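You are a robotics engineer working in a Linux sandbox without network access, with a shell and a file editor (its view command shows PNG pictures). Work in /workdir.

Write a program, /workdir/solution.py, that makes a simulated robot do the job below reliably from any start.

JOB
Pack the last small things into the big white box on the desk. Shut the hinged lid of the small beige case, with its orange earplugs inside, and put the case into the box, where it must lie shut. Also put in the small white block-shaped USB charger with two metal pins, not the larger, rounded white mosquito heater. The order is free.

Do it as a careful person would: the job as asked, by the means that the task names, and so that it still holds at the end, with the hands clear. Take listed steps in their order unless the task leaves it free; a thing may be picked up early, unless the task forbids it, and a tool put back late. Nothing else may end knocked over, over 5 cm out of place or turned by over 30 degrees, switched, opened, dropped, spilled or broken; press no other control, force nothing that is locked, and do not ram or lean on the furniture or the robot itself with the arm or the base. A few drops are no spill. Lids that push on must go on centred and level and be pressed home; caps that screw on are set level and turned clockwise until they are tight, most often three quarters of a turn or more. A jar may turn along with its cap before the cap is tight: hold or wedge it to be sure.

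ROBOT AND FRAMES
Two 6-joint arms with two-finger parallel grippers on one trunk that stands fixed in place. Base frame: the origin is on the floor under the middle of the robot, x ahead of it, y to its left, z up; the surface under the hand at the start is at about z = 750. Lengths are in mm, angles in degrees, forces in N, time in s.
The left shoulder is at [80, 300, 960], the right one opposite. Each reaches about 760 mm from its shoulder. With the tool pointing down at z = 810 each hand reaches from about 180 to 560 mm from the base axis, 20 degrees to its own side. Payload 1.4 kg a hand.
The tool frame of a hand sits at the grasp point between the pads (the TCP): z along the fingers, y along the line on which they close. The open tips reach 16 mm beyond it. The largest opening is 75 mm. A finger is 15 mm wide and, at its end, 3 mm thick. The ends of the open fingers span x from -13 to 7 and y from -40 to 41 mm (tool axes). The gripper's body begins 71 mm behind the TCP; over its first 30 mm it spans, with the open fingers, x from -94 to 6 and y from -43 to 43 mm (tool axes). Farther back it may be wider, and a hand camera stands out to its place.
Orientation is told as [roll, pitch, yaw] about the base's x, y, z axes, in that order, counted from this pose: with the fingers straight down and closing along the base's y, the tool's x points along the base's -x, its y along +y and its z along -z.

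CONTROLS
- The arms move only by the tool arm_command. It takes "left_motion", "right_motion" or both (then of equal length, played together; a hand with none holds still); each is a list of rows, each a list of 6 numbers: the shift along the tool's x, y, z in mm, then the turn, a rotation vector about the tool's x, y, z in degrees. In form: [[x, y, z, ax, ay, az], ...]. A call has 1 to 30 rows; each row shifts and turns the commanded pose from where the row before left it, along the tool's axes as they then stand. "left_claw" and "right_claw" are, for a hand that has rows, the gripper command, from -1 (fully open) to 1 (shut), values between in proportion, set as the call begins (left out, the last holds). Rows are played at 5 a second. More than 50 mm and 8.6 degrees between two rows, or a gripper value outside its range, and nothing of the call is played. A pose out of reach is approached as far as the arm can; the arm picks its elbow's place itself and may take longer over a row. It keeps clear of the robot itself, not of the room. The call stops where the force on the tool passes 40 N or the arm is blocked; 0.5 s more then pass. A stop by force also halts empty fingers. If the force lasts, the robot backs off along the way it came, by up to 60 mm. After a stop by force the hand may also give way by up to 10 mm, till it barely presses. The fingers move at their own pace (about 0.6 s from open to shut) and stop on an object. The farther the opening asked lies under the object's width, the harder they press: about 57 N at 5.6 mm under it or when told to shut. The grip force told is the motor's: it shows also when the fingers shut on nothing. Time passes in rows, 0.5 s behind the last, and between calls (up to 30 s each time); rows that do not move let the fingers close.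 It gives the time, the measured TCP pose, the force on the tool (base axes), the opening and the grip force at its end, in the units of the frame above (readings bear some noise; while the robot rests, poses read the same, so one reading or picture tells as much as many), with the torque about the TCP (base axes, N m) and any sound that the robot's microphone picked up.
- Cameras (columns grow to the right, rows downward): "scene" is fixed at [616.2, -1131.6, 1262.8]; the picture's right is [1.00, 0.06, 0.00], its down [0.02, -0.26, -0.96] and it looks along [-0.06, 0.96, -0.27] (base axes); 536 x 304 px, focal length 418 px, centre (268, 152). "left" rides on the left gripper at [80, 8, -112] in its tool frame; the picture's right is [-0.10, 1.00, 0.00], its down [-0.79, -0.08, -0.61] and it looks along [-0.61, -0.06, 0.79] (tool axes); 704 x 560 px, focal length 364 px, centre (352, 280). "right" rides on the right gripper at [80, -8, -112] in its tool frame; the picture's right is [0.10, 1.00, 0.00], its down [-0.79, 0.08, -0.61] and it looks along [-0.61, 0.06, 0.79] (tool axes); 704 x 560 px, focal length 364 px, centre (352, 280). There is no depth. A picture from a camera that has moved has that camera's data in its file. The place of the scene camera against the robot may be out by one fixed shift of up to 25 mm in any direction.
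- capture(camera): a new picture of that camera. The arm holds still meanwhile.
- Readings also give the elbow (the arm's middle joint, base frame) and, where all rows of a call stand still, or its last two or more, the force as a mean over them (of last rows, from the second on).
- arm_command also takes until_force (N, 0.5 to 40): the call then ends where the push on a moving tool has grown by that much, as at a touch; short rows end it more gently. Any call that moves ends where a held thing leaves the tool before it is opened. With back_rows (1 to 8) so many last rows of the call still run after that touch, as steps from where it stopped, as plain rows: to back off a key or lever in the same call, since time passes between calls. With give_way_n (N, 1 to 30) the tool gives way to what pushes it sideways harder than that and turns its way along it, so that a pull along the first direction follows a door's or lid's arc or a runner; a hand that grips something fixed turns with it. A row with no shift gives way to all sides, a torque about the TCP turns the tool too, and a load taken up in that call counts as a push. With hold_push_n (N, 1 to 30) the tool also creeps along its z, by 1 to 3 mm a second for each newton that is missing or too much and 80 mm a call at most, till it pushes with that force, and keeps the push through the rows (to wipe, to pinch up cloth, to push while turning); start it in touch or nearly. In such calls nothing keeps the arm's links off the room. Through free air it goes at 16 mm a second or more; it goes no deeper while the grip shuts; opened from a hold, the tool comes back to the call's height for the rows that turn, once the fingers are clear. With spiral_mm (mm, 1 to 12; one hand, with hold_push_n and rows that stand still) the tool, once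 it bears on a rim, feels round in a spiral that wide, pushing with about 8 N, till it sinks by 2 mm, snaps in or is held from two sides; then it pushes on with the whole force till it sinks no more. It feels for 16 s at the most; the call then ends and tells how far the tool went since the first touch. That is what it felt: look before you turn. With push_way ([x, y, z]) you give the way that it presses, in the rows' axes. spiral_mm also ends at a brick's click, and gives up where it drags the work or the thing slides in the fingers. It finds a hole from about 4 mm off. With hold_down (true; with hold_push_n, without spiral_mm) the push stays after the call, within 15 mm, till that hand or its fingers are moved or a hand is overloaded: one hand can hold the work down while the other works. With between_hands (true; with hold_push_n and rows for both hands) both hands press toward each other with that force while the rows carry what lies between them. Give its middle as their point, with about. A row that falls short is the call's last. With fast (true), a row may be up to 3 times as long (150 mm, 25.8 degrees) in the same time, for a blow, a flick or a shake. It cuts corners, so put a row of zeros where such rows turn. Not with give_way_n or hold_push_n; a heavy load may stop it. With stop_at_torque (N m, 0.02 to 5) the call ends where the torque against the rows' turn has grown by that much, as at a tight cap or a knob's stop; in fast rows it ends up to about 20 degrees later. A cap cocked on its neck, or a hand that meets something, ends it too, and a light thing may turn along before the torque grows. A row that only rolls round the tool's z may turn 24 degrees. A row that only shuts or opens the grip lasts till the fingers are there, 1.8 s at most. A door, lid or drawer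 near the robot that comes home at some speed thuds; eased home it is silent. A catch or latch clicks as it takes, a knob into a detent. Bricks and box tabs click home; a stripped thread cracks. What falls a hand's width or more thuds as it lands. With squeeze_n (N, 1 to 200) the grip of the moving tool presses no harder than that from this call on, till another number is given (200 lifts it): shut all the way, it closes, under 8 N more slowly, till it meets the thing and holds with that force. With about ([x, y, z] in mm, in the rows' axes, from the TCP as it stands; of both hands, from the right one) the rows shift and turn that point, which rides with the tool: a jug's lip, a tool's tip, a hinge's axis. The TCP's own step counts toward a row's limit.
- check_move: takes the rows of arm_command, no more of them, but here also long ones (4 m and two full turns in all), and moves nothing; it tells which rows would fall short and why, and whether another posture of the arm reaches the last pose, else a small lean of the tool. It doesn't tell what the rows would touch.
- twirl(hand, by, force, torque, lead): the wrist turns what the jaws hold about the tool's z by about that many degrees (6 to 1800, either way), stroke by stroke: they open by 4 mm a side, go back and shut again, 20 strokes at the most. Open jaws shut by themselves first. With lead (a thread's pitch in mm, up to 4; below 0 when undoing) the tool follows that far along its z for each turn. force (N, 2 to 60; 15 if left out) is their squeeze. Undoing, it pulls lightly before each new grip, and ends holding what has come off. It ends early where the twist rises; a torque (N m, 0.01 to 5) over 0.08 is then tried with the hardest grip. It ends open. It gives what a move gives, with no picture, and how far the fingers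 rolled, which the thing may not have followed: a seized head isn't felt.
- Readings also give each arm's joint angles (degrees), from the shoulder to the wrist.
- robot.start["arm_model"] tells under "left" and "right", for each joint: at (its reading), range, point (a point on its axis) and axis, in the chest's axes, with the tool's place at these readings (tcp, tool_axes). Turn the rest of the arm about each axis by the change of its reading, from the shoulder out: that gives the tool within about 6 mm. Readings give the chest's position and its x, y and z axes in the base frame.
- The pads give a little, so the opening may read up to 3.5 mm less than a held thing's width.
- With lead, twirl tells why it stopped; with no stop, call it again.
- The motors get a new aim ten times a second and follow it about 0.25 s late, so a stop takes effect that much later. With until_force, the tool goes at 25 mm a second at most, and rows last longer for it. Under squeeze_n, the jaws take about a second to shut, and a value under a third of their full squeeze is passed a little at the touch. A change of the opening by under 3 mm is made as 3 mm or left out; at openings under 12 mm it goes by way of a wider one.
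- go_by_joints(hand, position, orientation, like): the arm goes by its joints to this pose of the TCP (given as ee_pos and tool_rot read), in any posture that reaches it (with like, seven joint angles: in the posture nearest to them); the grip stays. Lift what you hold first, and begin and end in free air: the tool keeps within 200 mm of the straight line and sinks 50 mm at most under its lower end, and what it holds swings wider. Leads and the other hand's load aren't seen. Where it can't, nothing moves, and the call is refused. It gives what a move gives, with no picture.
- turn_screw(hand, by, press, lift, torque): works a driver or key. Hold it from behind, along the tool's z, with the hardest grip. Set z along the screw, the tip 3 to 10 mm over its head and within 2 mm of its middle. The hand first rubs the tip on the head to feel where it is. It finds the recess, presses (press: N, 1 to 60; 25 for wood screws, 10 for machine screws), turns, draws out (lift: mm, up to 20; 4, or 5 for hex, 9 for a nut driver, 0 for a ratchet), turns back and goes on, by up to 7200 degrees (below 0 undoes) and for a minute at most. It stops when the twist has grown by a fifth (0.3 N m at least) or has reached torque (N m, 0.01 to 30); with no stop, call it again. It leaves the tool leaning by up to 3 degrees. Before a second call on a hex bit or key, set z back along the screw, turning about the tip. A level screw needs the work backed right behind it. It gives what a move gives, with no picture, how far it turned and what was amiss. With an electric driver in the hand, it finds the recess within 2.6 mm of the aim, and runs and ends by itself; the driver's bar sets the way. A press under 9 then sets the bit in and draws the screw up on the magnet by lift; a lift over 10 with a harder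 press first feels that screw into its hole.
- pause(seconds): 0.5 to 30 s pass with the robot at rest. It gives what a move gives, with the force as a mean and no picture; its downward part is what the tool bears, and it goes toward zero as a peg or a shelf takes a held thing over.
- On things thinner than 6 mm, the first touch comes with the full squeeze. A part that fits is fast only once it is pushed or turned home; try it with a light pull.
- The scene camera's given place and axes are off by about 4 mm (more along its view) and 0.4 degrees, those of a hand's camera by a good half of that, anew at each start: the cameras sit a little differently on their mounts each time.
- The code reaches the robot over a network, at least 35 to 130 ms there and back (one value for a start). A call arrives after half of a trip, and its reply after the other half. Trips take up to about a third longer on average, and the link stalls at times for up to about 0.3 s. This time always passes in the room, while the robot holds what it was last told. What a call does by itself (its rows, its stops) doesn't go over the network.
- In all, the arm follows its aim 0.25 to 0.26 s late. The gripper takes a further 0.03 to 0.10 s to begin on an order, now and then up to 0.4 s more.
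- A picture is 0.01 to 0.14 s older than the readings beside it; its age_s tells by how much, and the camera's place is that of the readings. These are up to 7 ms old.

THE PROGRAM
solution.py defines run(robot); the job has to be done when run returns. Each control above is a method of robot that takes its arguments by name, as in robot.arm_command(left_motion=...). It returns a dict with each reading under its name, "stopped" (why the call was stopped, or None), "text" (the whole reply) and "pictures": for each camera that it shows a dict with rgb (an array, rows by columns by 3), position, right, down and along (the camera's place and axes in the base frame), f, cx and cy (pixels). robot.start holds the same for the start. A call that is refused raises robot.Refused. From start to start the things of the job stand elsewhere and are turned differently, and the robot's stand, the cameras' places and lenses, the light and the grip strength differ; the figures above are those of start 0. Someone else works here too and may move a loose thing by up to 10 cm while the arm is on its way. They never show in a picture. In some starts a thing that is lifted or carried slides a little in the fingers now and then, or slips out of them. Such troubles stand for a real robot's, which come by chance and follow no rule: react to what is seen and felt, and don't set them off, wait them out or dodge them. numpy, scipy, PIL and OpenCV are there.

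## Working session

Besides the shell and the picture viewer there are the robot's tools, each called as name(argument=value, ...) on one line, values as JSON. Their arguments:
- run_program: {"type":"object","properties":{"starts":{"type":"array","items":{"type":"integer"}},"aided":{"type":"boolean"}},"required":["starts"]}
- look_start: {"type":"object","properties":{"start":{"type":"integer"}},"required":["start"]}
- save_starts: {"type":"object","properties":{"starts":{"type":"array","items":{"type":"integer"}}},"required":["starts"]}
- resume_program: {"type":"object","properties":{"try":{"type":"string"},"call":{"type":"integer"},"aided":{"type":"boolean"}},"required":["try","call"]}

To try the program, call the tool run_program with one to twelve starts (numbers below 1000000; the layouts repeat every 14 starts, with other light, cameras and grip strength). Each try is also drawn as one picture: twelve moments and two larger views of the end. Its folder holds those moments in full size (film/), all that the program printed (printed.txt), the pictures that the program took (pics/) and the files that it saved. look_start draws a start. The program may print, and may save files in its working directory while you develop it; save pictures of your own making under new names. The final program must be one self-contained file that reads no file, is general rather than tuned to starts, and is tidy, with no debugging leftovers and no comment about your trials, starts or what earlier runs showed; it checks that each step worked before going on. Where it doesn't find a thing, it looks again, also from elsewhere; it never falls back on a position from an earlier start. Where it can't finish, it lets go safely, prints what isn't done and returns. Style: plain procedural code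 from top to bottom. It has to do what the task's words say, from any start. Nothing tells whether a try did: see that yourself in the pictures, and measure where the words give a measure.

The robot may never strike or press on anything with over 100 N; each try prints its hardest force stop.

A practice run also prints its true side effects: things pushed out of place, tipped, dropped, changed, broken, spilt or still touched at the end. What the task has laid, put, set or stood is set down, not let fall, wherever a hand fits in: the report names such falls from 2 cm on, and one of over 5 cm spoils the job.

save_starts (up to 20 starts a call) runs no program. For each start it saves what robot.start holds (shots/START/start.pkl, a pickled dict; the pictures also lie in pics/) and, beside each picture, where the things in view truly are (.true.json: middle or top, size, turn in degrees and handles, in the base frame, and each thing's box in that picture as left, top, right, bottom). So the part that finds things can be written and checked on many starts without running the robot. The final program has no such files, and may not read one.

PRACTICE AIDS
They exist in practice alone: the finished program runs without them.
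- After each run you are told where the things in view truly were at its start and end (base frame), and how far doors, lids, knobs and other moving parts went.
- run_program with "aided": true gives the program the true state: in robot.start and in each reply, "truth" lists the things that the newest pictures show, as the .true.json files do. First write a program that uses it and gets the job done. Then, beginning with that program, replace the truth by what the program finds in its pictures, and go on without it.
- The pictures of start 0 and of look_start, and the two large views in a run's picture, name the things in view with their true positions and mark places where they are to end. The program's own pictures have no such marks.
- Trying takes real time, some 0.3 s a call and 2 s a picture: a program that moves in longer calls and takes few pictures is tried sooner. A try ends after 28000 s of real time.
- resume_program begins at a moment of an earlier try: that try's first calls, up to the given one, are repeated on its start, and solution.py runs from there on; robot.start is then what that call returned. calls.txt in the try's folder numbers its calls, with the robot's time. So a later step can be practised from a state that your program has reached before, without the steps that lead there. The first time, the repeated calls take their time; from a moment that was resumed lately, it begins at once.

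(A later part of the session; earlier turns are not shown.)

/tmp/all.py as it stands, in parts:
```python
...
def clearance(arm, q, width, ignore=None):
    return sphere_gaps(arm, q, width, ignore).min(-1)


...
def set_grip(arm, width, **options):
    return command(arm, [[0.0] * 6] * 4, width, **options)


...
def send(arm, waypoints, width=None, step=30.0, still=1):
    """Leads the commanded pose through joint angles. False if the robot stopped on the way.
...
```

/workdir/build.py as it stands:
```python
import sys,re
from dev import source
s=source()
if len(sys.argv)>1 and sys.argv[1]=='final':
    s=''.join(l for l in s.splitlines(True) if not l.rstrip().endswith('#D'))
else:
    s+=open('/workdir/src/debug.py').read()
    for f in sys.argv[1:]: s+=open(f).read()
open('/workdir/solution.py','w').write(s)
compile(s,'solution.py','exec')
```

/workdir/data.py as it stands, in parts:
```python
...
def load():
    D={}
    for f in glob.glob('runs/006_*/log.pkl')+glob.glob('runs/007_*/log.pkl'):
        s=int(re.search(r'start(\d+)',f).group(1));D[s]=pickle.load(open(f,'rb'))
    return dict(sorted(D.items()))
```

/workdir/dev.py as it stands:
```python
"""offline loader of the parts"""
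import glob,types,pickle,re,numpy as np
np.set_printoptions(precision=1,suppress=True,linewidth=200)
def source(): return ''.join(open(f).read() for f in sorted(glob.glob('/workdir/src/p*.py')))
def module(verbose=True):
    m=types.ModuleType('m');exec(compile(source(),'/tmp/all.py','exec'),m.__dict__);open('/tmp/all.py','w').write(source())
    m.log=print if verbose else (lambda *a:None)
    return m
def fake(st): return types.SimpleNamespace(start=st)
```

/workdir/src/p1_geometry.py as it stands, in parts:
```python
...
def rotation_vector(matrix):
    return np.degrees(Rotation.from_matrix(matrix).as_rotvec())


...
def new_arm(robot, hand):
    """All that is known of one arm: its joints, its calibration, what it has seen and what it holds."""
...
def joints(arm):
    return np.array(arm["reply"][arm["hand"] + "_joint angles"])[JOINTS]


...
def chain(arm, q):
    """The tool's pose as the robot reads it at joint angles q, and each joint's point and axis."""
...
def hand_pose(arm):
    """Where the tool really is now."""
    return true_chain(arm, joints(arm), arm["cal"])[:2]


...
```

```bash
cd /workdir && sed -n '/@4[0-9] LOOK/,/@8[0-9] LOOK/p' runs/035_start111/log.txt | grep -v -E "settle|cost|  box|blob|follow" | cut -c1-135 | head -52
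```

```text
   @41 LOOK True {'case': ('case', array([487.4,  49.3, 173.4,   0.7,   0. ]), 0.92)}
 grip plan 180.0 50.0 0.0 10.0 3.3 20.0
 grip plan 180.0 50.0 0.0 10.0 3.3 20.0
 travel hop [0. 0.] 3.0 33.0 [491.  49. 827.]
   >42 t71 [489.9  47.8 825.7] F [ 4.  4. -0.] w 74.4 0.0   
   @43 LOOK True {'case': ('case', array([488.4,  50.7, 174.1,  -3.2,   1.3]), 0.69)}
 still there [ 0.   1.4  0.3 -2.8  1. ] 0.74
 grip plan 180.0 50.0 0.0 10.0 3.3 20.0
 travel hop [0. 0.] 22.0 52.0 [491.  49. 801.]
   >44 t74 [490.1  48.4 800.4] F [0. 1. 2.] w 74.4 0.1   
   >45 t76 [488.7  47.6 766.5] F [0. 0. 2.] w 74.4 0.1   
   >46 t78 [488.7  47.6 766.5] F [-0. -1.  2.] w 53.3 32.2   
   >47 t79 [488.9  47.9 766.7] F [-1. -2.  2.] w 53.3 32.3   
   >48 t81 [489.8  47.6 824. ] F [ 2.  1. -2.] w 53.3 32.0   
  spot [721. -52. 793.] [21. 81. 28. 17. 99. 16.  0.] -0.0
 travel hop [0. 0.] 16.0 46.0 [602. -60. 979.]
   >49 t84 [557.8  -0.5 901.9] F [-3. -3. -0.] w 17.5 0.0   stopped in row 5 (right hand): the held thing left the tool; the commanded 
  spot [721. -52. 793.] [21. 81. 28. 17. 99. 16.  0.] -0.0
 travel hop [0. 0.] 16.0 46.0 [602. -60. 979.]
   >50 t87 [601.8 -59.6 977.4] F [-0.  0. -3.] w 0.0 18.5   
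   >51 t89 [601.7 -59.3 977.4] F [-0.  0. -2.] w 0.0 19.3   
 travel hop [0. 0.] 64.0 94.0 [ 380. -100.  980.]
   >52 t91 [ 379.5 -100.9  980.6] F [3. 1. 0.] w 0.0 19.0   
   @53 LOOK True {'charger': ('char', array([ 511.9, -137.3,   91. ,    0. ,    0. ]), 0.9)}
 travel hop [0. 0.] 146.0 176.0 [380.  50. 970.]
   >54 t94 [379.7  49.2 969.5] F [-3. -4. -1.] w 0.0 19.1   
   @55 LOOK True {'case': ('case', array([577.9,  19.9,  -0.6,  -3.3,  -0.1]), 1.0)}
 travel hop [0. 0.] 20.0 50.0 [564. -18. 858.]
   >56 t98 [564.7 -18.1 856.9] F [-7. -2.  0.] w 0.0 19.2   
   @57 LOOK True {'case': ('case', array([578.1,  18.2, 178.9,   0.3,   0.8]), 1.0)}
 grip plan 180.0 50.0 0.0 10.0 3.3 21.0
 grip plan 180.0 50.0 0.0 10.0 3.3 21.0
 travel hop [-10.   0.] 1.0 17.0 [581.  18. 828.]
   >58 t104 [580.7  18.2 828.8] F [-0.  0.  2.] w 74.9 0.0   
   @59 LOOK True {'case': ('case', array([575.3,  21.4,  -0.4,  -0.8,   0.2]), 0.72)}
 still there [ 0.2  3.3  2.8 -3.9  0.1] 0.49
 grip plan 180.0 50.0 0.0 10.0 3.3 21.0
 travel hop [0. 0.] 8.0 38.0 [581.  18. 802.]
   >60 t106 [577.7  16.4 797.1] F [-2. -3.  1.] w 74.9 0.2   
   >61 t108 [581.9  18.3 801.4] F [-6. -4.  2.] w 74.9 0.0   
   >62 t109 [581.6  18.8 771.3] F [0. 1. 1.] w 74.9 0.1   
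   >63 t111 [581.9  17.7 770.2] F [-0.  1.  2.] w 53.3 32.4   
   >64 t113 [581.9  17.7 770.2] F [-1. -0.  3.] w 53.3 32.2   
   >65 t115 [581.8  20.2 820.6] F [-3. -3.  1.] w 23.5 0.1   stopped in row 7 (right hand): the held thing left the tool; the commanded
 place [0. 0. 0.] 24.0
 travel hop [0. 0.] 2.0 32.0 [581.  18. 828.]
   >66 t117 [581.   15.7 824.4] F [-0. -0. -2.] w 0.0 20.0   
   >67 t118 [582.7  18.5 830.3] F [ 2.  1. -2.] w 0.0 19.9   
   >68 t120 [587.8  22.4 783.9] F [-4. -2.  3.] w 0.0 19.7   
   >69 t122 [588.   22.6 784.2] F [-2. -2.  4.] w 19.9 0.1   
   >70 t124 [589.1  22.2 845. ] F [-1. -1. -2.] w 19.9 0.1   
 travel hop [-10.   9.] 3.0 31.0 [564. -20. 858.]
```

```bash
cd /workdir && for s in 72 86; do grep -B7 -A5 "passed its limit" runs/035_start$s/log.txt | grep -v -E "cost|  box" | cut -c1-125; echo; done
```

```text
   >111 t186 [ 678.9 -123.1  804.5] F [ 2. -0.  3.] w 27.4 29.6   
  follow [ 8.3  2.3 11.3] [ 0.3  0.7  1.6  1.5  0.1 -0.3]
   >112 t187 [ 678.9 -123.1  804.5] F [1. 1. 3.] w 27.4 30.2   
   >113 t188 [ 678.6 -122.9  803.6] F [7. 3. 3.] w 27.4 30.0   
  follow [ 8.   2.6 10.4] [ 0.2  0.9  1.8  2.5 -0.3 -0.5]
 down True [ 678.6 -122.9  803.6] 8.4
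   >114 t190 [ 679.6 -121.8  809.1] F [-9. -3.  1.] w 37.4 0.0   
   >115 t191 [ 676.8 -123.   790.9] F [10.  4.  0.] w 37.4 0.0  {'stops so far': '1, the hardest at 40 N'} stopped in row 2 (
   >116 t192 [ 663.  -127.6  794.1] F [-10.  -4.   1.] w 37.4 0.1  {'stops so far': '1, the hardest at 40 N'} 
  follow [-6.9 -1.8 -7.6] [-0.1 -0.1 -0.5 -0.4 -0.1 -0. ]
   >117 t194 [ 665.8 -126.6  807.6] F [ 5.  1. -2.] w 37.4 0.0  {'stops so far': '1, the hardest at 40 N'} 
  follow [-3.1 -0.4 -4.3] [-0.1 -0.2 -0.5 -0.8 -0.  -0. ]
   >118 t195 [ 666.5 -126.4  823.6] F [ 9.  5. -1.] w 37.4 0.1  {'stops so far': '1, the hardest at 40 N'} 

   >53 t90 [643.2 -72.6 925.8] F [-6. -2. -1.] w 53.4 30.4   
   @54 LOOK True {}
  spot [678. -58. 777.] [ 23.  77.  32.  19. 102.  21.   0.] 0.0
 travel hop [0. 0.] 0.0 30.0 [661. -72. 914.]
   >55 t94 [647.3 -73.8 878.7] F [12.  5. -0.] w 53.4 30.8  {'stops so far': '1, the hardest at 40 N'} stopped in row 10 (rig
  spot [680. -58. 778.] [ 23.  76.  33.  17. 103.  21.   0.] -0.0
 travel hop [-3.  0.] 2.0 9.0 [563. -68. 960.]
   >56 t100 [566.8 -66.5 976.9] F [2. 0. 1.] w 53.4 30.4  {'stops so far': '1, the hardest at 40 N'} 
   >57 t101 [566.5 -66.6 976.2] F [1. 0. 2.] w 53.4 30.6  {'stops so far': '1, the hardest at 40 N'} 
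```

View /workdir/runs/035_start111/film.png

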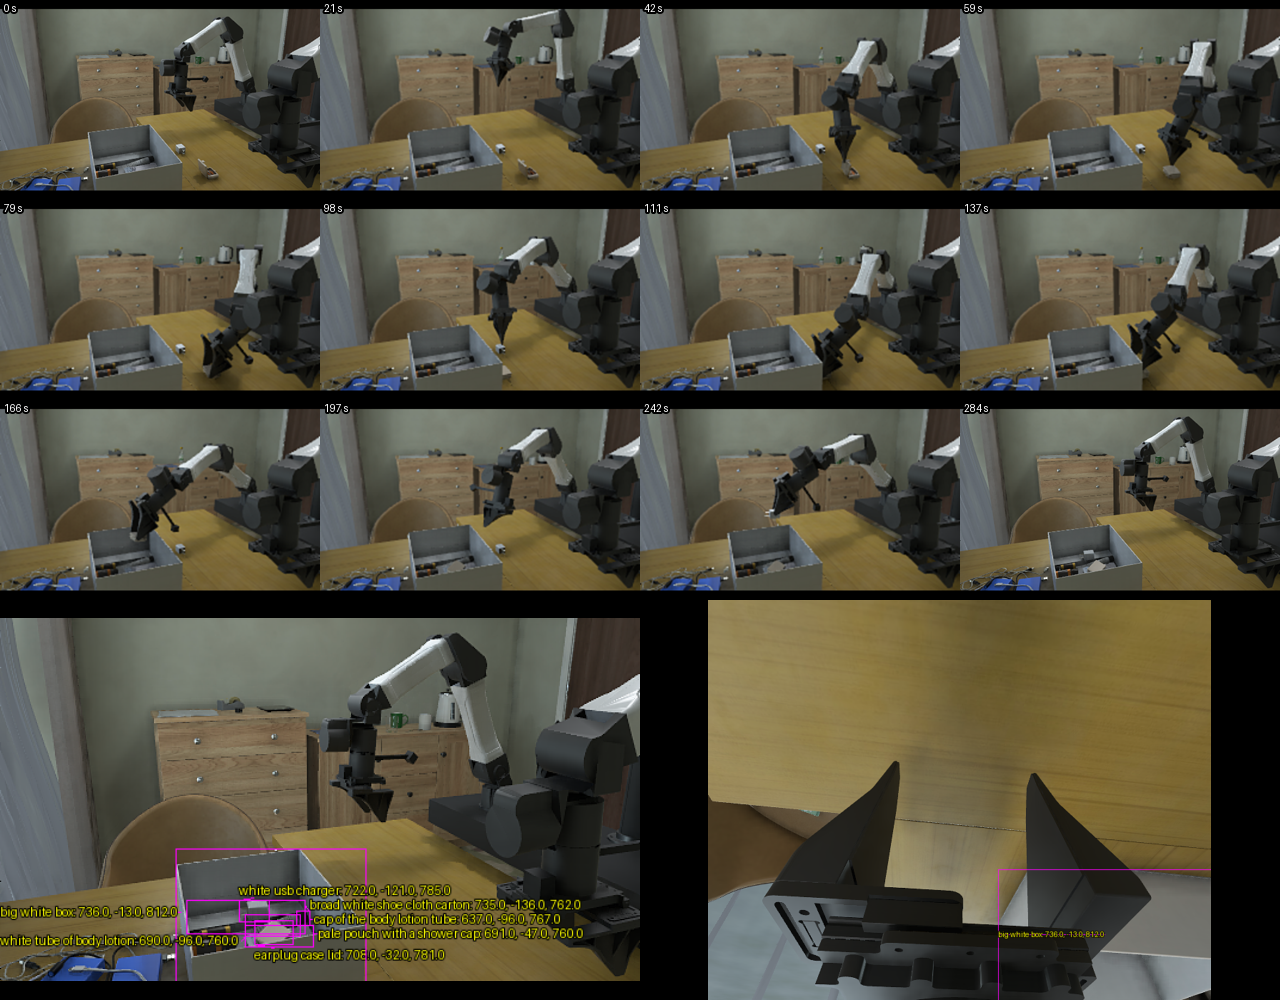

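```bash
cd /workdir && cat > t42.py <<'EOF'
from dev import *
import sys
m=module(False)
d=sys.argv[1];a,b=map(int,sys.argv[2:4])
st,D=pickle.load(open(d+'/dump.pkl','rb'));arm=m.new_arm(fake(st),'right')
for i,x in enumerate(D):
    if x[0]=='look': arm['cal'],arm['boxes'],arm['load']=x[2],x[3],x[5];continue
    if a<=i+1<=b:
        arm['reply']=x[3];q=m.joints(arm)
        print(i+1,'t%.1f'%x[3]['time_s'],'aim',x[2],'q-aim',q-x[2],m.hand_pose(arm)[0].round(),'F',np.round(x[3]['right_wrist_force']),'gap %.0f'%m.clearance(arm,q,x[3]['right_grip_width']),(x[3]['stopped'] or '')[:18])
print(arm['cal'][:18].reshape(3,6))
EOF
python3 t42.py runs/035_start72 104 117; python3 t42.py runs/035_start86 50 56; grep -A3 -B1 'passed its' runs/035_start86/calls.txt | cut -c1-300; sed -n 53,57p runs/035_start86/calls.txt | cut -c1-400
```

```text
104 t176.3 aim [ 21.2  67.1  45.3  17.9 113.1  12. ] q-aim [-0.  -0.  -0.5  1.2 -0.  -0.3] [ 667. -127.  820.] F [0. 1. 1.] gap 7 
105 t177.7 aim [ 21.2  68.3  45.4  16.5 113.2  12. ] q-aim [-0.1 -0.6 -0.5  1.1 -0.2 -0.4] [ 670. -126.  817.] F [-4. -2.  1.] gap 8 
106 t179.0 aim [ 21.3  69.7  45.5  15.3 113.3  12. ] q-aim [-0.2 -1.  -0.   0.  -0.2 -0.4] [ 673. -125.  807.] F [3. 1. 2.] gap 9 
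107 t180.4 aim [ 21.3  70.8  45.6  14.5 113.3  12. ] q-aim [-0.2 -1.5 -0.5 -0.3 -0.1 -0. ] [ 677. -124.  806.] F [2. 0. 3.] gap 11 
108 t181.9 aim [ 21.3  70.8  45.6  14.5 113.3  12. ] q-aim [-0.2 -1.5 -0.5 -0.3 -0.1 -0. ] [ 677. -124.  806.] F [1. 1. 3.] gap 11 
109 t183.1 aim [ 21.3  71.2  45.9  14.9 113.3  11.9] q-aim [-0.1 -1.8 -0.5 -1.4  0.1  0.1] [ 677. -123.  804.] F [-2. -1.  3.] gap 10 
110 t184.6 aim [ 21.3  71.2  45.9  14.9 113.3  11.9] q-aim [-0.1 -1.8 -0.5 -1.4  0.1  0.1] [ 677. -123.  804.] F [-2. -1.  3.] gap 10 
111 t185.8 aim [ 21.3  71.5  46.2  15.5 113.2  11.7] q-aim [-0.1 -1.9 -1.  -2.4  0.4  0.2] [ 679. -123.  804.] F [ 2. -0.  3.] gap 9 
112 t187.3 aim [ 21.3  71.5  46.2  15.5 113.2  11.7] q-aim [-0.1 -1.9 -1.  -2.4  0.4  0.2] [ 679. -123.  804.] F [1. 1. 3.] gap 9 
113 t188.5 aim [ 21.3  71.7  46.6  16.3 113.   11.6] q-aim [-0.  -2.3 -0.6 -4.   0.9  0.3] [ 679. -123.  804.] F [7. 3. 3.] gap 8 
114 t189.9 aim [ 21.3  71.7  46.6  16.3 113.   11.6] q-aim [ 0.1 -3.  -0.1 -4.5  1.   0.1] [ 680. -122.  809.] F [-9. -3.  1.] gap 11 
115 t190.9 aim [ 21.3  66.7  46.9  21.3 112.7  11.5] q-aim [  0.1   1.6   5.3 -15.6   1.4   0.3] [ 677. -123.  791.] F [10.  4.  0.] gap 2 stopped in row 2 (
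116 t192.0 aim [ 21.1  69.9  45.1  16.3 112.9  11.7] q-aim [ 0.2 -0.9  1.6  0.3  0.5  0. ] [ 663. -128.  794.] F [-10.  -4.   1.] gap 4 
117 t193.8 aim [ 21.   67.1  44.6  17.  112.8  11.6] q-aim [0.2 1.3 0.3 1.4 0.2 0.1] [ 666. -127.  808.] F [ 5.  1. -2.] gap 6 
[[-0.   1.6 -1.2  8.   0.4  1.1]
 [-0.4 -0.7 -1.  -1.1 -0.1  0.1]
 [-0.1 -0.   0.8 -0.  -0.1 -0.1]]
50 t85.0 aim [ 27.2  35.7  65.   33.6 102.1  26.4] q-aim [0.2 0.8 0.3 0.  0.3 0.4] [550. -68. 958.] F [-1. -1. -3.] gap 77 
52 t88.6 aim [ 22.9  58.4  36.9  33.8 101.4  21.1] q-aim [ 0.3  0.2 -1.   0.9  0.2  0.5] [643. -73. 926.] F [-7. -2. -1.] gap 36 
53 t90.2 aim [ 22.9  58.4  36.9  33.8 101.4  21.1] q-aim [ 0.3  0.2 -1.   0.9  0.2  0.5] [643. -73. 926.] F [-6. -2. -1.] gap 36 
55 t93.5 aim [ 22.6  63.6  31.2  32.4 102.1  21. ] q-aim [ 0.3  1.2  1.8  2.2 -0.6  0.4] [647. -74. 879.] F [12.  5. -0.] gap 9 stopped in row 10 
56 t99.5 aim [ 27.5  38.8  63.8  31.4 104.1  26.2] q-aim [-0.1 -2.5  0.1 -1.5  0.1 -0.2] [567. -66. 977.] F [2. 0. 1.] gap 79 
[[ 0.   1.3 -0.1  7.1  0.6  0.6]
 [-0.5 -0.3 -0.7 -0.6 -0.1  0. ]
 [-0.1  0.4  0.2  0.6 -0.2 -0.1]]
53 90.2 s pause
54 90.2 s capture
55 93.5 s arm_command
56 99.5 s arm_command
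57 101.0 s pause
```

```bash
cd /workdir && cat > x9.py <<'EOF'

def main(robot):
    import types
    st, D = pickle.load(open("/workdir/runs/035_start72/dump.pkl", "rb"))
    arm = new_arm(types.SimpleNamespace(start=st), "right"); arm["robot"] = robot
    x = [x for x in D[:113] if x[0] == "look"][-1]
    arm["cal"], arm["boxes"], arm["load"] = x[2], x[3], None
    arm["reply"] = robot.start; arm["aim"] = D[112][2]
    def show(tag):
        robot.capture(camera="scene"); robot.capture(camera="right")
        r = arm["reply"]
        print(tag, joints(arm) - arm["aim"], hand_pose(arm)[0].round(), r["right_wrist_force"], r["right_ft_torque"])
    show("down")
    set_grip(arm, 37.4); show("open")
    for k in range(5):
        send(arm, [arm["aim"] + [0, -1, 0.05, 1, 0, 0]], step=8.0)
        show("up%d" % k)
EOF
python3 build.py x9.py; sed -n 112,115p runs/035_start72/calls.txt
```

```text
112 187.3 s pause
113 188.5 s arm_command
114 189.9 s arm_command
115 190.9 s arm_command
```

resume_program(try="035_start72", call=113)

```text
start 72: the program ran to its end; ended at 196 s after 20 calls; force stops 0; side effects: box is still touched; picture: runs/036_start72/film.png
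truly, at the start (base frame, mm): earplug case lid middle [508.0, 50.0, 785.0], turned to 100.0 degrees (shut 0.0, open 115.0); beige earplug case middle [480.0, 50.0, 757.0], turned -90.0 degrees; big white box middle [736.0, -13.0, 812.0], turned -91.0 degrees; white usb charger middle [500.0, -130.0, 763.0], turned -89.0 degrees; orange earplug middle [474.0, 50.0, 759.0], turned 0.0 degrees; orange earplug middle [486.0, 50.0, 759.0], turned -179.0 degrees; white carton of cotton pads middle [668.0, 122.0, 762.0], turned -91.0 degrees; flat white carton of floss middle [733.0, 121.0, 758.0], turned -91.0 degrees; thick white supply flex middle [614.0, 612.0, 738.0]; slim white toothbrush carton middle [739.0, 53.0, 762.0], turned -91.0 degrees; cap of the shampoo tube middle [722.0, 21.0, 767.0], turned -92.0 degrees
truly, at the end (base frame, mm): earplug case lid middle [683.0, -61.0, 781.0], turned to -0.0 degrees (shut 0.0, open 115.0); beige earplug case middle [684.0, -59.0, 771.0], turned -100.0 degrees; big white box middle [729.0, -17.0, 812.0], turned -92.0 degrees; orange earplug middle [672.0, -66.0, 770.0], turned -21.0 degrees; orange earplug middle [684.0, -52.0, 774.0], turned 77.0 degrees; cap of the shampoo tube middle [716.0, 18.0, 767.0], turned -93.0 degrees; white tube of shampoo middle [773.0, 15.0, 760.0], turned -93.0 degrees; slim white toothbrush carton middle [733.0, 49.0, 762.0], turned -92.0 degrees; white carton of cotton buds middle [807.0, 80.0, 765.0], turned -92.0 degrees; flat usb plug of the cream cable middle [872.0, 23.0, 754.0], turned 164.0 degrees; white carton of cotton pads middle [663.0, 120.0, 762.0], turned -92.0 degrees; flat white carton of floss middle [728.0, 117.0, 758.0], turned -92.0 degrees; blue battery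 pack one middle [923.0, -13.0, 761.0], turned -97.0 degrees; white carton of thread middle [801.0, 114.0, 762.0], turned -92.0 degrees; output lead of pack one middle [905.0, 139.0, 753.0]; white plug-in mosquito heater middle [978.0, 81.0, 764.0], turned 1.0 degrees
truly, parts that move: earplug case lid turns from 0 (shut) to 115 (open) degrees: 100 at the start, -0 to 100 on the way, -0 at the end
down [-0.  -2.3 -0.6 -4.   0.9  0.3] [ 679. -123.  804.] [6.8, 3.2, 4.5] [0.01, 0.05, 0.04]
open [ 0.1 -3.  -0.1 -4.5  1.   0.1] [ 680. -122.  809.] [-8.1, -3.7, 0.5] [0.07, -0.03, 0.03]
up0 [  0.1  -5.   12.5 -17.7   1.1   0.2] [ 672. -125.  788.] [12.6, 4.4, 1.0] [-0.05, 0.62, -0.06]
up1 [  0.1  -5.6  14.3 -19.5   1.1   0.2] [ 671. -125.  795.] [9.8, 3.6, 0.2] [-0.09, 0.29, -0.1]
up2 [  0.1  -5.6  15.4 -19.3   1.1   0.2] [ 665. -128.  795.] [7.1, 3.1, 0.1] [-0.02, 0.12, -0.1]
up3 [  0.1  -6.   16.8 -19.1   1.1   0.2] [ 658. -130.  798.] [7.4, 1.8, -1.5] [-0.01, 0.05, -0.04]
up4 [  0.2  -5.7  17.1 -18.8   0.9   0.3] [ 654. -130.  800.] [7.0, 1.8, -2.1] [-0.03, -0.04, -0.04]
```

```bash
cd /workdir && cat > x9.py <<'EOF'

def main(robot):
    import types
    st, D = pickle.load(open("/workdir/runs/035_start72/dump.pkl", "rb"))
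    arm = new_arm(types.SimpleNamespace(start=st), "right"); arm["robot"] = robot
    x = [x for x in D[:113] if x[0] == "look"][-1]
    arm["cal"], arm["boxes"], arm["load"] = x[2], x[3], None
    arm["reply"] = robot.start; arm["aim"] = D[112][2]
    print(arm["range"].T, robot.start["text"][:260])
    print(robot.check_move(right_motion=[[0.0] * 6, [0, 0, -5, 0, 0, 0], [0, 0, 0, 0, 5, 0], [0, 0, 0, 0, -10, 0]])["text"][:700])
    def show(tag):
        r = arm["reply"]; p, R = chain(arm, arm["aim"])[:2]; p2, R2 = chain(arm, joints(arm))[:2]
        print(tag, joints(arm) - arm["aim"], p2 - p, rotation_vector(R.T @ R2), r["right_wrist_force"], r["right_ft_torque"], r["text"][:r["text"].find("time_s")][:200])
    show("down")
    set_grip(arm, 37.4); show("open")
    set_grip(arm, 37.4); show("open")
    send(arm, [arm["aim"] + [0, -1, 0.05, 1, 0, 0]], step=8.0); show("up")
    set_grip(arm, 37.4); show("still")
    print(robot.check_move(right_motion=[[0.0] * 6, [0, 0, -5, 0, 0, 0]])["text"][:500])
EOF
python3 build.py x9.py; python3 - <<'EOF'
import cv2,glob,numpy as np
S=sorted(glob.glob('/workdir/runs/036_start72/pics/*scene.png'))[-7:];R=sorted(glob.glob('/workdir/runs/036_start72/pics/*right.png'))[-7:]
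k=[0,1,2,6]
a=[cv2.resize(cv2.imread(S[i])[70:290,150:390],(360,330),interpolation=cv2.INTER_CUBIC) for i in k]
b=[cv2.resize(cv2.imread(R[i]),(360,286),interpolation=cv2.INTER_AREA) for i in k]
cv2.imwrite('/workdir/m.png',np.concatenate([np.concatenate(a,1),np.concatenate(b,1)],0))
EOF
```

```text
(no output)
```

resume_program(try="035_start72", call=113)

```text
start 72: the program ran to its end; ended at 194 s after 6 calls; force stops 0; side effects: box is still touched; picture: runs/037_start72/film.png
truly, at the start (base frame, mm): earplug case lid middle [508.0, 50.0, 785.0], turned to 100.0 degrees (shut 0.0, open 115.0); beige earplug case middle [480.0, 50.0, 757.0], turned -90.0 degrees; big white box middle [736.0, -13.0, 812.0], turned -91.0 degrees; white usb charger middle [500.0, -130.0, 763.0], turned -89.0 degrees; orange earplug middle [474.0, 50.0, 759.0], turned 0.0 degrees; orange earplug middle [486.0, 50.0, 759.0], turned -179.0 degrees; white carton of cotton pads middle [668.0, 122.0, 762.0], turned -91.0 degrees; flat white carton of floss middle [733.0, 121.0, 758.0], turned -91.0 degrees; thick white supply flex middle [614.0, 612.0, 738.0]; slim white toothbrush carton middle [739.0, 53.0, 762.0], turned -91.0 degrees; cap of the shampoo tube middle [722.0, 21.0, 767.0], turned -92.0 degrees
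truly, at the end (base frame, mm): big white box middle [733.0, -14.0, 812.0], turned -92.0 degrees; cap of the shampoo tube middle [720.0, 20.0, 767.0], turned -92.0 degrees; white tube of shampoo middle [777.0, 18.0, 760.0], turned -92.0 degrees; slim white toothbrush carton middle [737.0, 51.0, 762.0], turned -92.0 degrees; flat usb plug of the cream cable middle [872.0, 23.0, 754.0], turned 164.0 degrees; white carton of cotton buds middle [811.0, 84.0, 765.0], turned -92.0 degrees; flat white carton of floss middle [731.0, 119.0, 758.0], turned -92.0 degrees; white carton of cotton pads middle [666.0, 121.0, 762.0], turned -92.0 degrees; blue battery pack one middle [923.0, -13.0, 761.0], turned -97.0 degrees; white carton of thread middle [804.0, 117.0, 762.0], turned -92.0 degrees; output lead of pack one middle [905.0, 139.0, 753.0]; white plug-in mosquito heater middle [978.0, 81.0, 764.0], turned 1.0 degrees; charging lead of pack one middle [910.0, 156.0, 753.0]; thick white usb cable middle [1033.0, 14.0, 768.0]; charging jack of pack one middle [848.0, 221.0, 756.0], turned -78.0 degrees; cream usb cable middle [1047.0, 7.0, 753.0]
truly, parts that move: earplug case lid turns from 0 (shut) to 115 (open) degrees: 100 at the start, 100 to 100 on the way, 100 at the end
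[[-146.  -86.   28.  -86.    4. -116.]
 [ 171.  116.  173.   86.  176.  116.]] time_s: 188.5
left_ee_pos: [396.4, 303.2, 884.3]
left_tool_rot: [0.5, 0.1, 0.0]
left_wrist_force: [0.2, -0.4, -0.6]
left_ft_torque: [0.0, 0.02, -0.01]
left_grip_width: 75.1
left_grip_force: 0.1
left_joint angles: [-0.3, 26.7, 0.0, 93.4, 60.0, 90.5, -0.2]
left_
every row is in reach
down [-0.  -2.3 -0.6 -4.   0.9  0.3] [20.4  5.3 40.2] [-0.4 -6.4  3.1] [6.8, 3.2, 4.5] [0.01, 0.05, 0.04] 
open [ 0.1 -3.  -0.1 -4.5  1.   0.1] [21.1  6.5 46.1] [-0.5 -7.   3.1] [-8.7, -3.5, 0.3] [0.04, -0.07, 0.01] 
open [ 0.1 -2.9 -0.1 -4.5  1.   0.1] [20.9  6.4 44.9] [-0.5 -6.9  3. ] [-9.2, -3.1, 0.7] [0.03, -0.07, 0.0] 
up [  0.2  -5.1  13.  -18.7   1.1   0.2] [13.   4.3 17.2] [-1.1 -9.9  4.4] [15.0, 6.4, -0.9] [-0.13, 0.58, -0.15] 
still [  0.1  -5.7  13.2 -19.    1.1   0.2] [14.7  3.7 23.4] [ -1.1 -10.5   4.7] [10.7, 4.9, 0.8] [-0.03, 0.44, -0.05] 
every row is in reach
```

View /workdir/m.png

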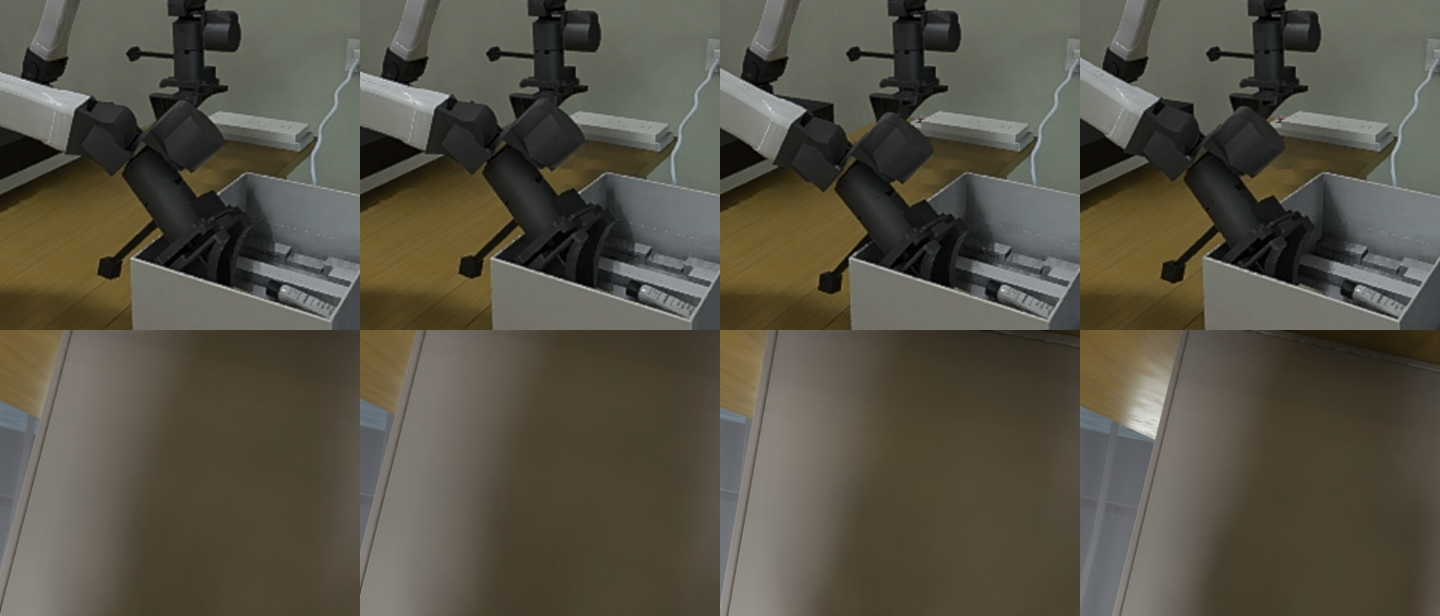

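```bash
cd /workdir && ls && cat build.py && wc -l src/*.py && cat src/p4_motion.py
```

```text
base.py
build.py
data.py
dev.py
exp.py
fit0.png
fit11.png
fit13.png
fit2.png
fit3.png
fit4.png
fit5.png
fit7.png
fit9.png
fits.pkl
lg.sh
m.png
m_scene.png
mont.py
old
opt1.py
pics
pk.py
pl.sh
poses.py
reg.py
runs
shots
sm.py
solution.py
src
start0
summ.py
t1.py
t10.py
t11.py
t12.py
t13.py
t14.py
t15.py
t16.py
t17.py
t18.py
t19.py
t2.py
t20.py
t21.py
t22.py
t23.py
t24.py
t25.py
t26.py
t27.py
t28.py
t29.py
t3.py
t30.py
t31.py
t32.py
t33.py
t34.py
t35.py
t36.py
t37.py
t38.py
t39.py
t4.py
t40.py
t41.py
t42.py
t5.py
t6.py
t7.py
t8.py
t9.py
things.pkl
vis.py
vis2.py
x1.py
x2.py
x3.py
x4.py
x5.py
x6.py
x7.py
x8.py
x9.py
import sys,re
from dev import source
s=source()
if len(sys.argv)>1 and sys.argv[1]=='final':
    s=''.join(l for l in s.splitlines(True) if not l.rstrip().endswith('#D'))
else:
    s+=open('/workdir/src/debug.py').read()
    for f in sys.argv[1:]: s+=open(f).read()
open('/workdir/solution.py','w').write(s)
compile(s,'solution.py','exec')
   34 src/debug.py
  161 src/p1_geometry.py
  241 src/p2_box.py
  188 src/p3_things.py
  282 src/p4_motion.py
  396 src/p5_task.py
 1302 total
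# ---------------------------------------------------------------- moving

FRICTION = np.array([0.12, 0.8, 0.35, 0.25, 0.25, 0.25])  # how far each joint trails its aim
# Changes of the joints that raise the hand for a hop: by the shoulder alone, or drawing the hand back too.
HOPS = np.r_[np.outer([0, 3, 6, 10, 15, 22], [0, -1, 0, 0, 0, 0]), np.outer([10, 20, 30, 40], [0, -1, 0.9, 0, 0, 0])]
STAND = (180, 830)  # the front and the top of the robot's own foot
FINGERTIP = np.array([-2.0, 0.0, 11.0])
PAD = np.array([-2.0, 0.0, 7.0])
BODY_SPHERES = ([(-44, 0, z, 29) for z in range(-100, -200, -8)]
                + [(x, y, z, 4) for x in (2, -20, -44, -68, -90) for y in np.linspace(-39, 39, 7) for z in (-70, -81)])


def spheres_of(arm, width):
    """Spheres (x, y, z, radius) in the tool frame that cover the hand, its camera and its load."""
    spheres = list(BODY_SPHERES)
    for side in (-1, 1):
        for t in np.linspace(0, 1, 7):
            spheres += [(-2 - back * t, side * (width / 2 + flare * t), 11 - 70 * t, 5 + 6 * t)
                        for back, flare in ((2, 12), (68, 20))]
    spheres += [(x, arm["side"] * (x + 44) / 15.5, -124, 4) for x in range(-15, 80, 3)]
    spheres.append((86, arm["side"] * 8, -120, 17))
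    if arm["load"] is not None:
        spheres += [(*point, 4) for point in arm["load"]]
    return np.array(spheres, float)


def to_box(arm, points):
    origin, axes = on_desk(arm["boxes"][-1])
    return (points - origin) @ axes


def wall_distance(arm, points):
    local = to_box(arm, points)
    beyond = np.abs(local[..., :2]) - (BOX[:2] - WALL) / 2
    aside = np.linalg.norm(np.maximum(beyond, 0), axis=-1) + np.minimum(beyond.max(-1), 0)
    return np.hypot(np.maximum(np.abs(aside) - WALL / 2, 0), np.maximum(local[..., 2] - BOX[2], 0))


def sphere_gaps(arm, q, width, ignore=None):
    """How far each sphere of the arm stays from the box's walls and the things; the desk counts as 12 mm lower."""
    p, R, points = true_chain(arm, q, arm["cal"])[:3]
    spheres = spheres_of(arm, width)
    links = [points[..., 2, :] * (1 - t) + points[..., 3, :] * t for t in (0.4, 0.6, 0.8, 1.0)] + [points[..., 4, :]]
    centres = np.concatenate([p[..., None, :] + spheres[:, :3] @ flip(R), np.stack(links, -2)], -2)
    distance = np.maximum(centres[..., 0] - STAND[0], centres[..., 2] - STAND[1])
    distance = np.minimum(distance, centres[..., 2] - DESK + 12)
    if arm["boxes"]:
        distance = np.minimum(distance, wall_distance(arm, centres))
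    for name, thing in arm["things"].items():
        if name != ignore:
            body = bodies_of(thing["shape"], thing["state"]).reshape(-1, 3)
            aside = np.linalg.norm(centres[..., :2] - body[:, :2].mean(0), axis=-1) - 38
            distance = np.minimum(distance, np.hypot(np.maximum(aside, 0),
                                                     np.maximum(centres[..., 2] - body[:, 2].max(), 0)))
    return distance - np.r_[spheres[:, 3], [38] * 5]


def clearance(arm, q, width, ignore=None):
    return sphere_gaps(arm, q, width, ignore).min(-1)


def take_reply(arm, reply):
    """Notes a reply. After a stop the robot's commanded pose is the measured one.

    An arm that is too straight overrates forces, so after such a stop the elbow is kept more bent.
    """
    arm["reply"] = reply
    arm["clicked"] |= "click" in str(reply.get("heard"))
    trace(arm)  #D
    if reply["stopped"]:
        arm["goal"] = arm["aim"] = joints(arm)
        arm["slack"] = arm["offset"] = np.zeros(6)
        if arm["goal"][2] < 38 and "force" in reply["stopped"]:
            arm["range"][2, 0] = min(arm["range"][2, 0] + 4, 40)
    return not reply["stopped"]


def command(arm, rows, width=None, **options):
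    options[arm["hand"] + "_motion"] = rows
    if width is not None:
        options[arm["hand"] + "_claw"] = float(np.clip(1 - width / 37.5, -1, 1))
    return take_reply(arm, arm["robot"].arm_command(**options))


def set_grip(arm, width, **options):
    return command(arm, [[0.0] * 6] * 4, width, **options)


def rest(arm, seconds):
    return take_reply(arm, {**arm["reply"], **arm["robot"].pause(seconds=seconds)})


def send(arm, waypoints, width=None, step=30.0, still=1):
    """Leads the commanded pose through joint angles. False if the robot stopped on the way.

    A nearly straight elbow is moved slowly, as the hand strays from its readings otherwise.
    """
    aims = [arm["aim"]]
    for aim in np.clip(waypoints, *(arm["range"] + [-1.8, 1.8]).T):
        fine = np.linspace(aims[-1], aim, 80)
        p, R = chain(arm, fine)[:2]
        change = np.abs(fine[1] - fine[0])
        need = np.max([np.linalg.norm(np.diff(p, axis=0), axis=1) / step,
                       np.linalg.norm(rotation_vector(flip(R[:-1]) @ R[1:]), axis=1) / 7,
                       np.maximum(change.max() / 7, change[2] / np.interp(fine[1:, 2], [40, 52], [0.7, 7]))], 0)
        need = np.r_[0, np.cumsum(need + 1e-9)]
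        shares = np.interp(np.linspace(0, need[-1], int(need[-1]) + 2)[1:], need, np.linspace(0, 1, 80))
        aims += list(fine[0] + np.outer(shares, aim - fine[0]))
    p, R = chain(arm, np.array(aims))[:2]
    rows = np.c_[apply(flip(R[:-1]), np.diff(p, axis=0)), rotation_vector(flip(R[:-1]) @ R[1:])]
    rows = rows.tolist() + [[0.0] * 6] * still
    arm["aim"] = aims[-1]
    return all(command(arm, rows[first:first + 30], width) for first in range(0, len(rows), 30))


def play(arm, path, **options):
    """Moves through joint angles, with each joint aimed ahead by what its friction holds it back."""
    anchor, aims = arm["goal"], []
    for q in path:
        moving = np.abs(q - anchor) > 0.15
        arm["slack"] = np.where(moving, np.sign(q - anchor), arm["slack"])
        anchor = np.where(moving, q, anchor)
        aims.append(q + arm["offset"] + FRICTION * arm["slack"])
    arm["goal"] = path[-1]
    return send(arm, aims, **options)


def settle(arm, tolerance=2.5):
    """Makes up, in free air, for what the soft joints fell short of their goal. Tells whether they got near."""
    p, R = true_chain(arm, arm["goal"], arm["cal"])[:2]
    for attempt in range(5):
        miss, step = joint_step(arm, joints(arm), p, R, 30, spare_elbow=True)
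        log("  settle", np.round(hand_pose(arm)[0] - p, 1), np.round(miss, 1), np.round(step, 1), arm["slack"], np.round(arm["offset"], 1))  #D
        if miss < tolerance + 0.3 * attempt or attempt == 4:
            break
        reverses = (np.abs(step) > 0.15) & (step * arm["slack"] <= 0)
        aim = arm["aim"] + step + reverses * np.sign(step) * FRICTION * [1, 1.2, 0.5, 0.5, 0.5, 0.5]
        arm["slack"] = np.where(reverses, np.sign(step), arm["slack"])
        arm["offset"] = aim - arm["goal"] - FRICTION * arm["slack"]
        if not send(arm, np.linspace(arm["aim"], aim, 3)[1:]):
            return False
    return miss < tolerance + 3.5


def follow(arm, path, step=10.0):
    """Moves through joint angles one at a time, each time making up for half of the last miss."""
    for q in path:
        if not play(arm, [q], step=step):
            return False
        p, R = true_chain(arm, q, arm["cal"])[:2]
        arm["offset"] = arm["offset"] + 0.5 * joint_step(arm, joints(arm), p, R, 30, spare_elbow=True)[1]
        log("  follow", np.round(hand_pose(arm)[0] - true_chain(arm, q, arm["cal"])[0], 1), np.round(arm["offset"], 1))  #D
    return True


def travel(arm, goal, width=None, ignore=None):
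    """Goes to joint angles by way of a hop that is high enough to clear the box and the things."""
    start, options = joints(arm), []
    widest = max(grip_width(arm), width or 0)
    for hop in HOPS:
        corners = np.array([start, *np.clip([start + hop, goal + hop], *arm["range"].T), goal])
        path = np.concatenate([np.linspace(a, b, int(np.abs(b - a).max()) + 2) for a, b in zip(corners, corners[1:])])
        gaps = clearance(arm, path, widest, ignore)
        run = np.r_[0, np.cumsum(np.linalg.norm(np.diff(chain(arm, path)[0], axis=0), axis=1))]
        wanted = np.minimum(np.minimum(gaps[0] + 0.2 * run, gaps[-1] + 0.2 * (run[-1] - run)) - 3, 30)
        options.append(((gaps - wanted).min(), gaps.min(), corners if hop.any() else corners[[0, 3]]))
        if options[-1][0] >= 0:
            break
    spare, gap, corners = max(options, key=lambda option: option[0])
    log(" travel hop", hop[1:3], np.round(spare), np.round(gap), np.round(true_chain(arm, goal, arm["cal"])[0]))  #D
    if spare < 0 and gap < 3:
        return False
    expected = start + FRICTION * arm["slack"]
    if joint_step(arm, expected, *true_chain(arm, arm["aim"], arm["cal"])[:2], 2)[0] > 9:
        log(" REBASE", np.round(arm["aim"] - expected, 1))  #D
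        arm["aim"] = expected
    arm["offset"] = np.zeros(6)
    easing = [goal + (corners[-2] - goal) * min(share, limit / (np.abs(corners[-2] - goal).max() + 1e-6))
              for share, limit in ((0.3, 3.0), (0.1, 1.0))]
    return play(arm, list(corners[1:-1]) + easing + [goal], width=width,
                step=40.0 if arm["load"] is None else 30.0, still=2)


def lift_clear(arm, height=60.0):
    """Raises the hand straight up."""
    p, R = hand_pose(arm)
    path, reached = solve(arm, p + np.linspace(0, height, 5)[1:, None] * UP, R, joints(arm))
    return play(arm, path if reached.all() else [joints(arm) - [0, height / 9, 0, 0, 0, 0]], step=20.0)


# ---------------------------------------------------------------- looking

# Places of the right hand (x, y, z, heading, lean, roll) that show the desk from different sides.
SURVEY = [(450, -120, 1000, 0, 32, 0), (440, 10, 990, -5, 32, 0), (500, -60, 990, -50, 15, 25),
          (500, -90, 980, 0, 41, 0), (480, -200, 990, 85, 0, -25), (450, -300, 990, 35, 30, 0),
          (400, -220, 1000, 15, 20, 0)]
SEARCH = [(380, -100, 980, 15, 10, 0), (380, 50, 970, 30, 20, 0), (440, 20, 970, 65, 25, 0),
          (380, -330, 980, -15, 10, 0), (300, -150, 960, 0, 0, 0)]


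def look(arm):
    """Takes a picture, learns from the box in it, and notes the things that it shows."""
    view = make_view(arm, arm["robot"].capture(camera=arm["hand"])["pictures"][arm["hand"]])
    view["box seen"] = learn(arm, view)
    view["things"] = find_things(arm, view) if arm["boxes"] else {}
    arm["things"] = {name: thing for name, thing in arm["things"].items()
                     if not any(overlap(thing, seen) for seen in view["things"].values())} | view["things"]
    trace_view(arm, view)  #D
    return view


def look_from(arm, place):
    """Looks from one of the places above, mirrored for the left hand, if it can be reached."""
    x, y, z, heading, lean, roll = np.multiply(place, [1, -arm["side"], 1, -arm["side"], 1, -arm["side"]])
    q, reached = solve(arm, np.array([x, y, z], float), tool_axes(heading, lean, roll))
    if reached and clearance(arm, q, 75) > 30 and travel(arm, q, 0 if arm["load"] is None else None):
        look(arm)


def survey(arm):
    """Looks at the desk from all sides, until enough views of the box agree."""
    arm["mount"] = make_view(arm, arm["robot"].start["pictures"][arm["hand"]])["mount"]
    for count, place in enumerate(SURVEY + SEARCH + SURVEY):
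        if count >= len(SURVEY) and len(arm["views"]) >= 5:
            break
        look_from(arm, place)
    return len(arm["views"]) >= 5


def bearing(arm, point):
    """The heading from the shoulder to a point."""
    return np.degrees(np.arctan2(*(point[:2] - arm["points"][0, :2])[::-1]))


def aim_camera(arm, target, distance, heading, lean=20):
    """Joint angles that show the target clear of the fingers and the walls, near the wished heading."""
    headings, leans, rolls, spans, asides = np.array(np.meshgrid(
        np.arange(-135, 136, 15), [0, 10, 20, 30, 40], [-42, -20, 0, 20, 42], [1, 1.3], [-0.4, 0, 0.4])).reshape(5, -1)
    R = tool_axes(headings, leans, rolls)
    rays = np.c_[asides, np.full(len(R), -0.45), np.ones(len(R))] @ arm["mount"][1]
    eyes = target - distance * spans[:, None] * apply(R, rays / np.linalg.norm(rays, axis=1)[:, None])
    sight = wall_distance(arm, np.linspace(target, eyes, 25)).min(0)
    cost = (np.abs(wrap(headings - heading)) / 30 + np.abs(leans - lean) / 20 + np.abs(rolls) / 18 + 3 * spans
            + 3 * np.abs(asides) + np.maximum(40 - sight, 0) / 4)
    order = [k for k in cost.argsort() if sight[k] > 10]
    for first in range(0, len(order), 200):
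        batch = order[first:first + 200]
        q, reached = solve(arm, eyes[batch] - R[batch] @ arm["mount"][0], R[batch])
        usable = reached & (clearance(arm, q, 40) > 20)
        if usable.any():
            return q[usable.argmax()]
    return None


def look_at(arm, target, distance, heading, lean=20):
    q = aim_camera(arm, target, distance, heading, lean)
    return look(arm) if q is not None and travel(arm, q, 0) else None


def examine(arm, name, heading=None):
    """A fresh, close look at a thing; where it is gone, the desk is searched for it."""
    places = list(SEARCH + SURVEY)
    for attempt in range(8):
        while name not in arm["things"] and places:
            look_from(arm, places.pop(0))
        if name not in arm["things"]:
            return None
        known = arm["things"][name]
        target = np.r_[known["state"][:2], DESK + 15]
        wish = bearing(arm, target) if heading is None else heading
        for distance, aside in ((215, 0), (330, 0), (300, 60), (300, -60)):
            view = look_at(arm, target, distance, wish + aside + 20 * attempt * (-1) ** attempt, 15)
            if view and name in view["things"]:
                thing = view["things"][name]
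                if np.linalg.norm(thing["state"][:2] - target[:2]) < 30:
                    return thing
                break
        else:
            del arm["things"][name]
    return None
```

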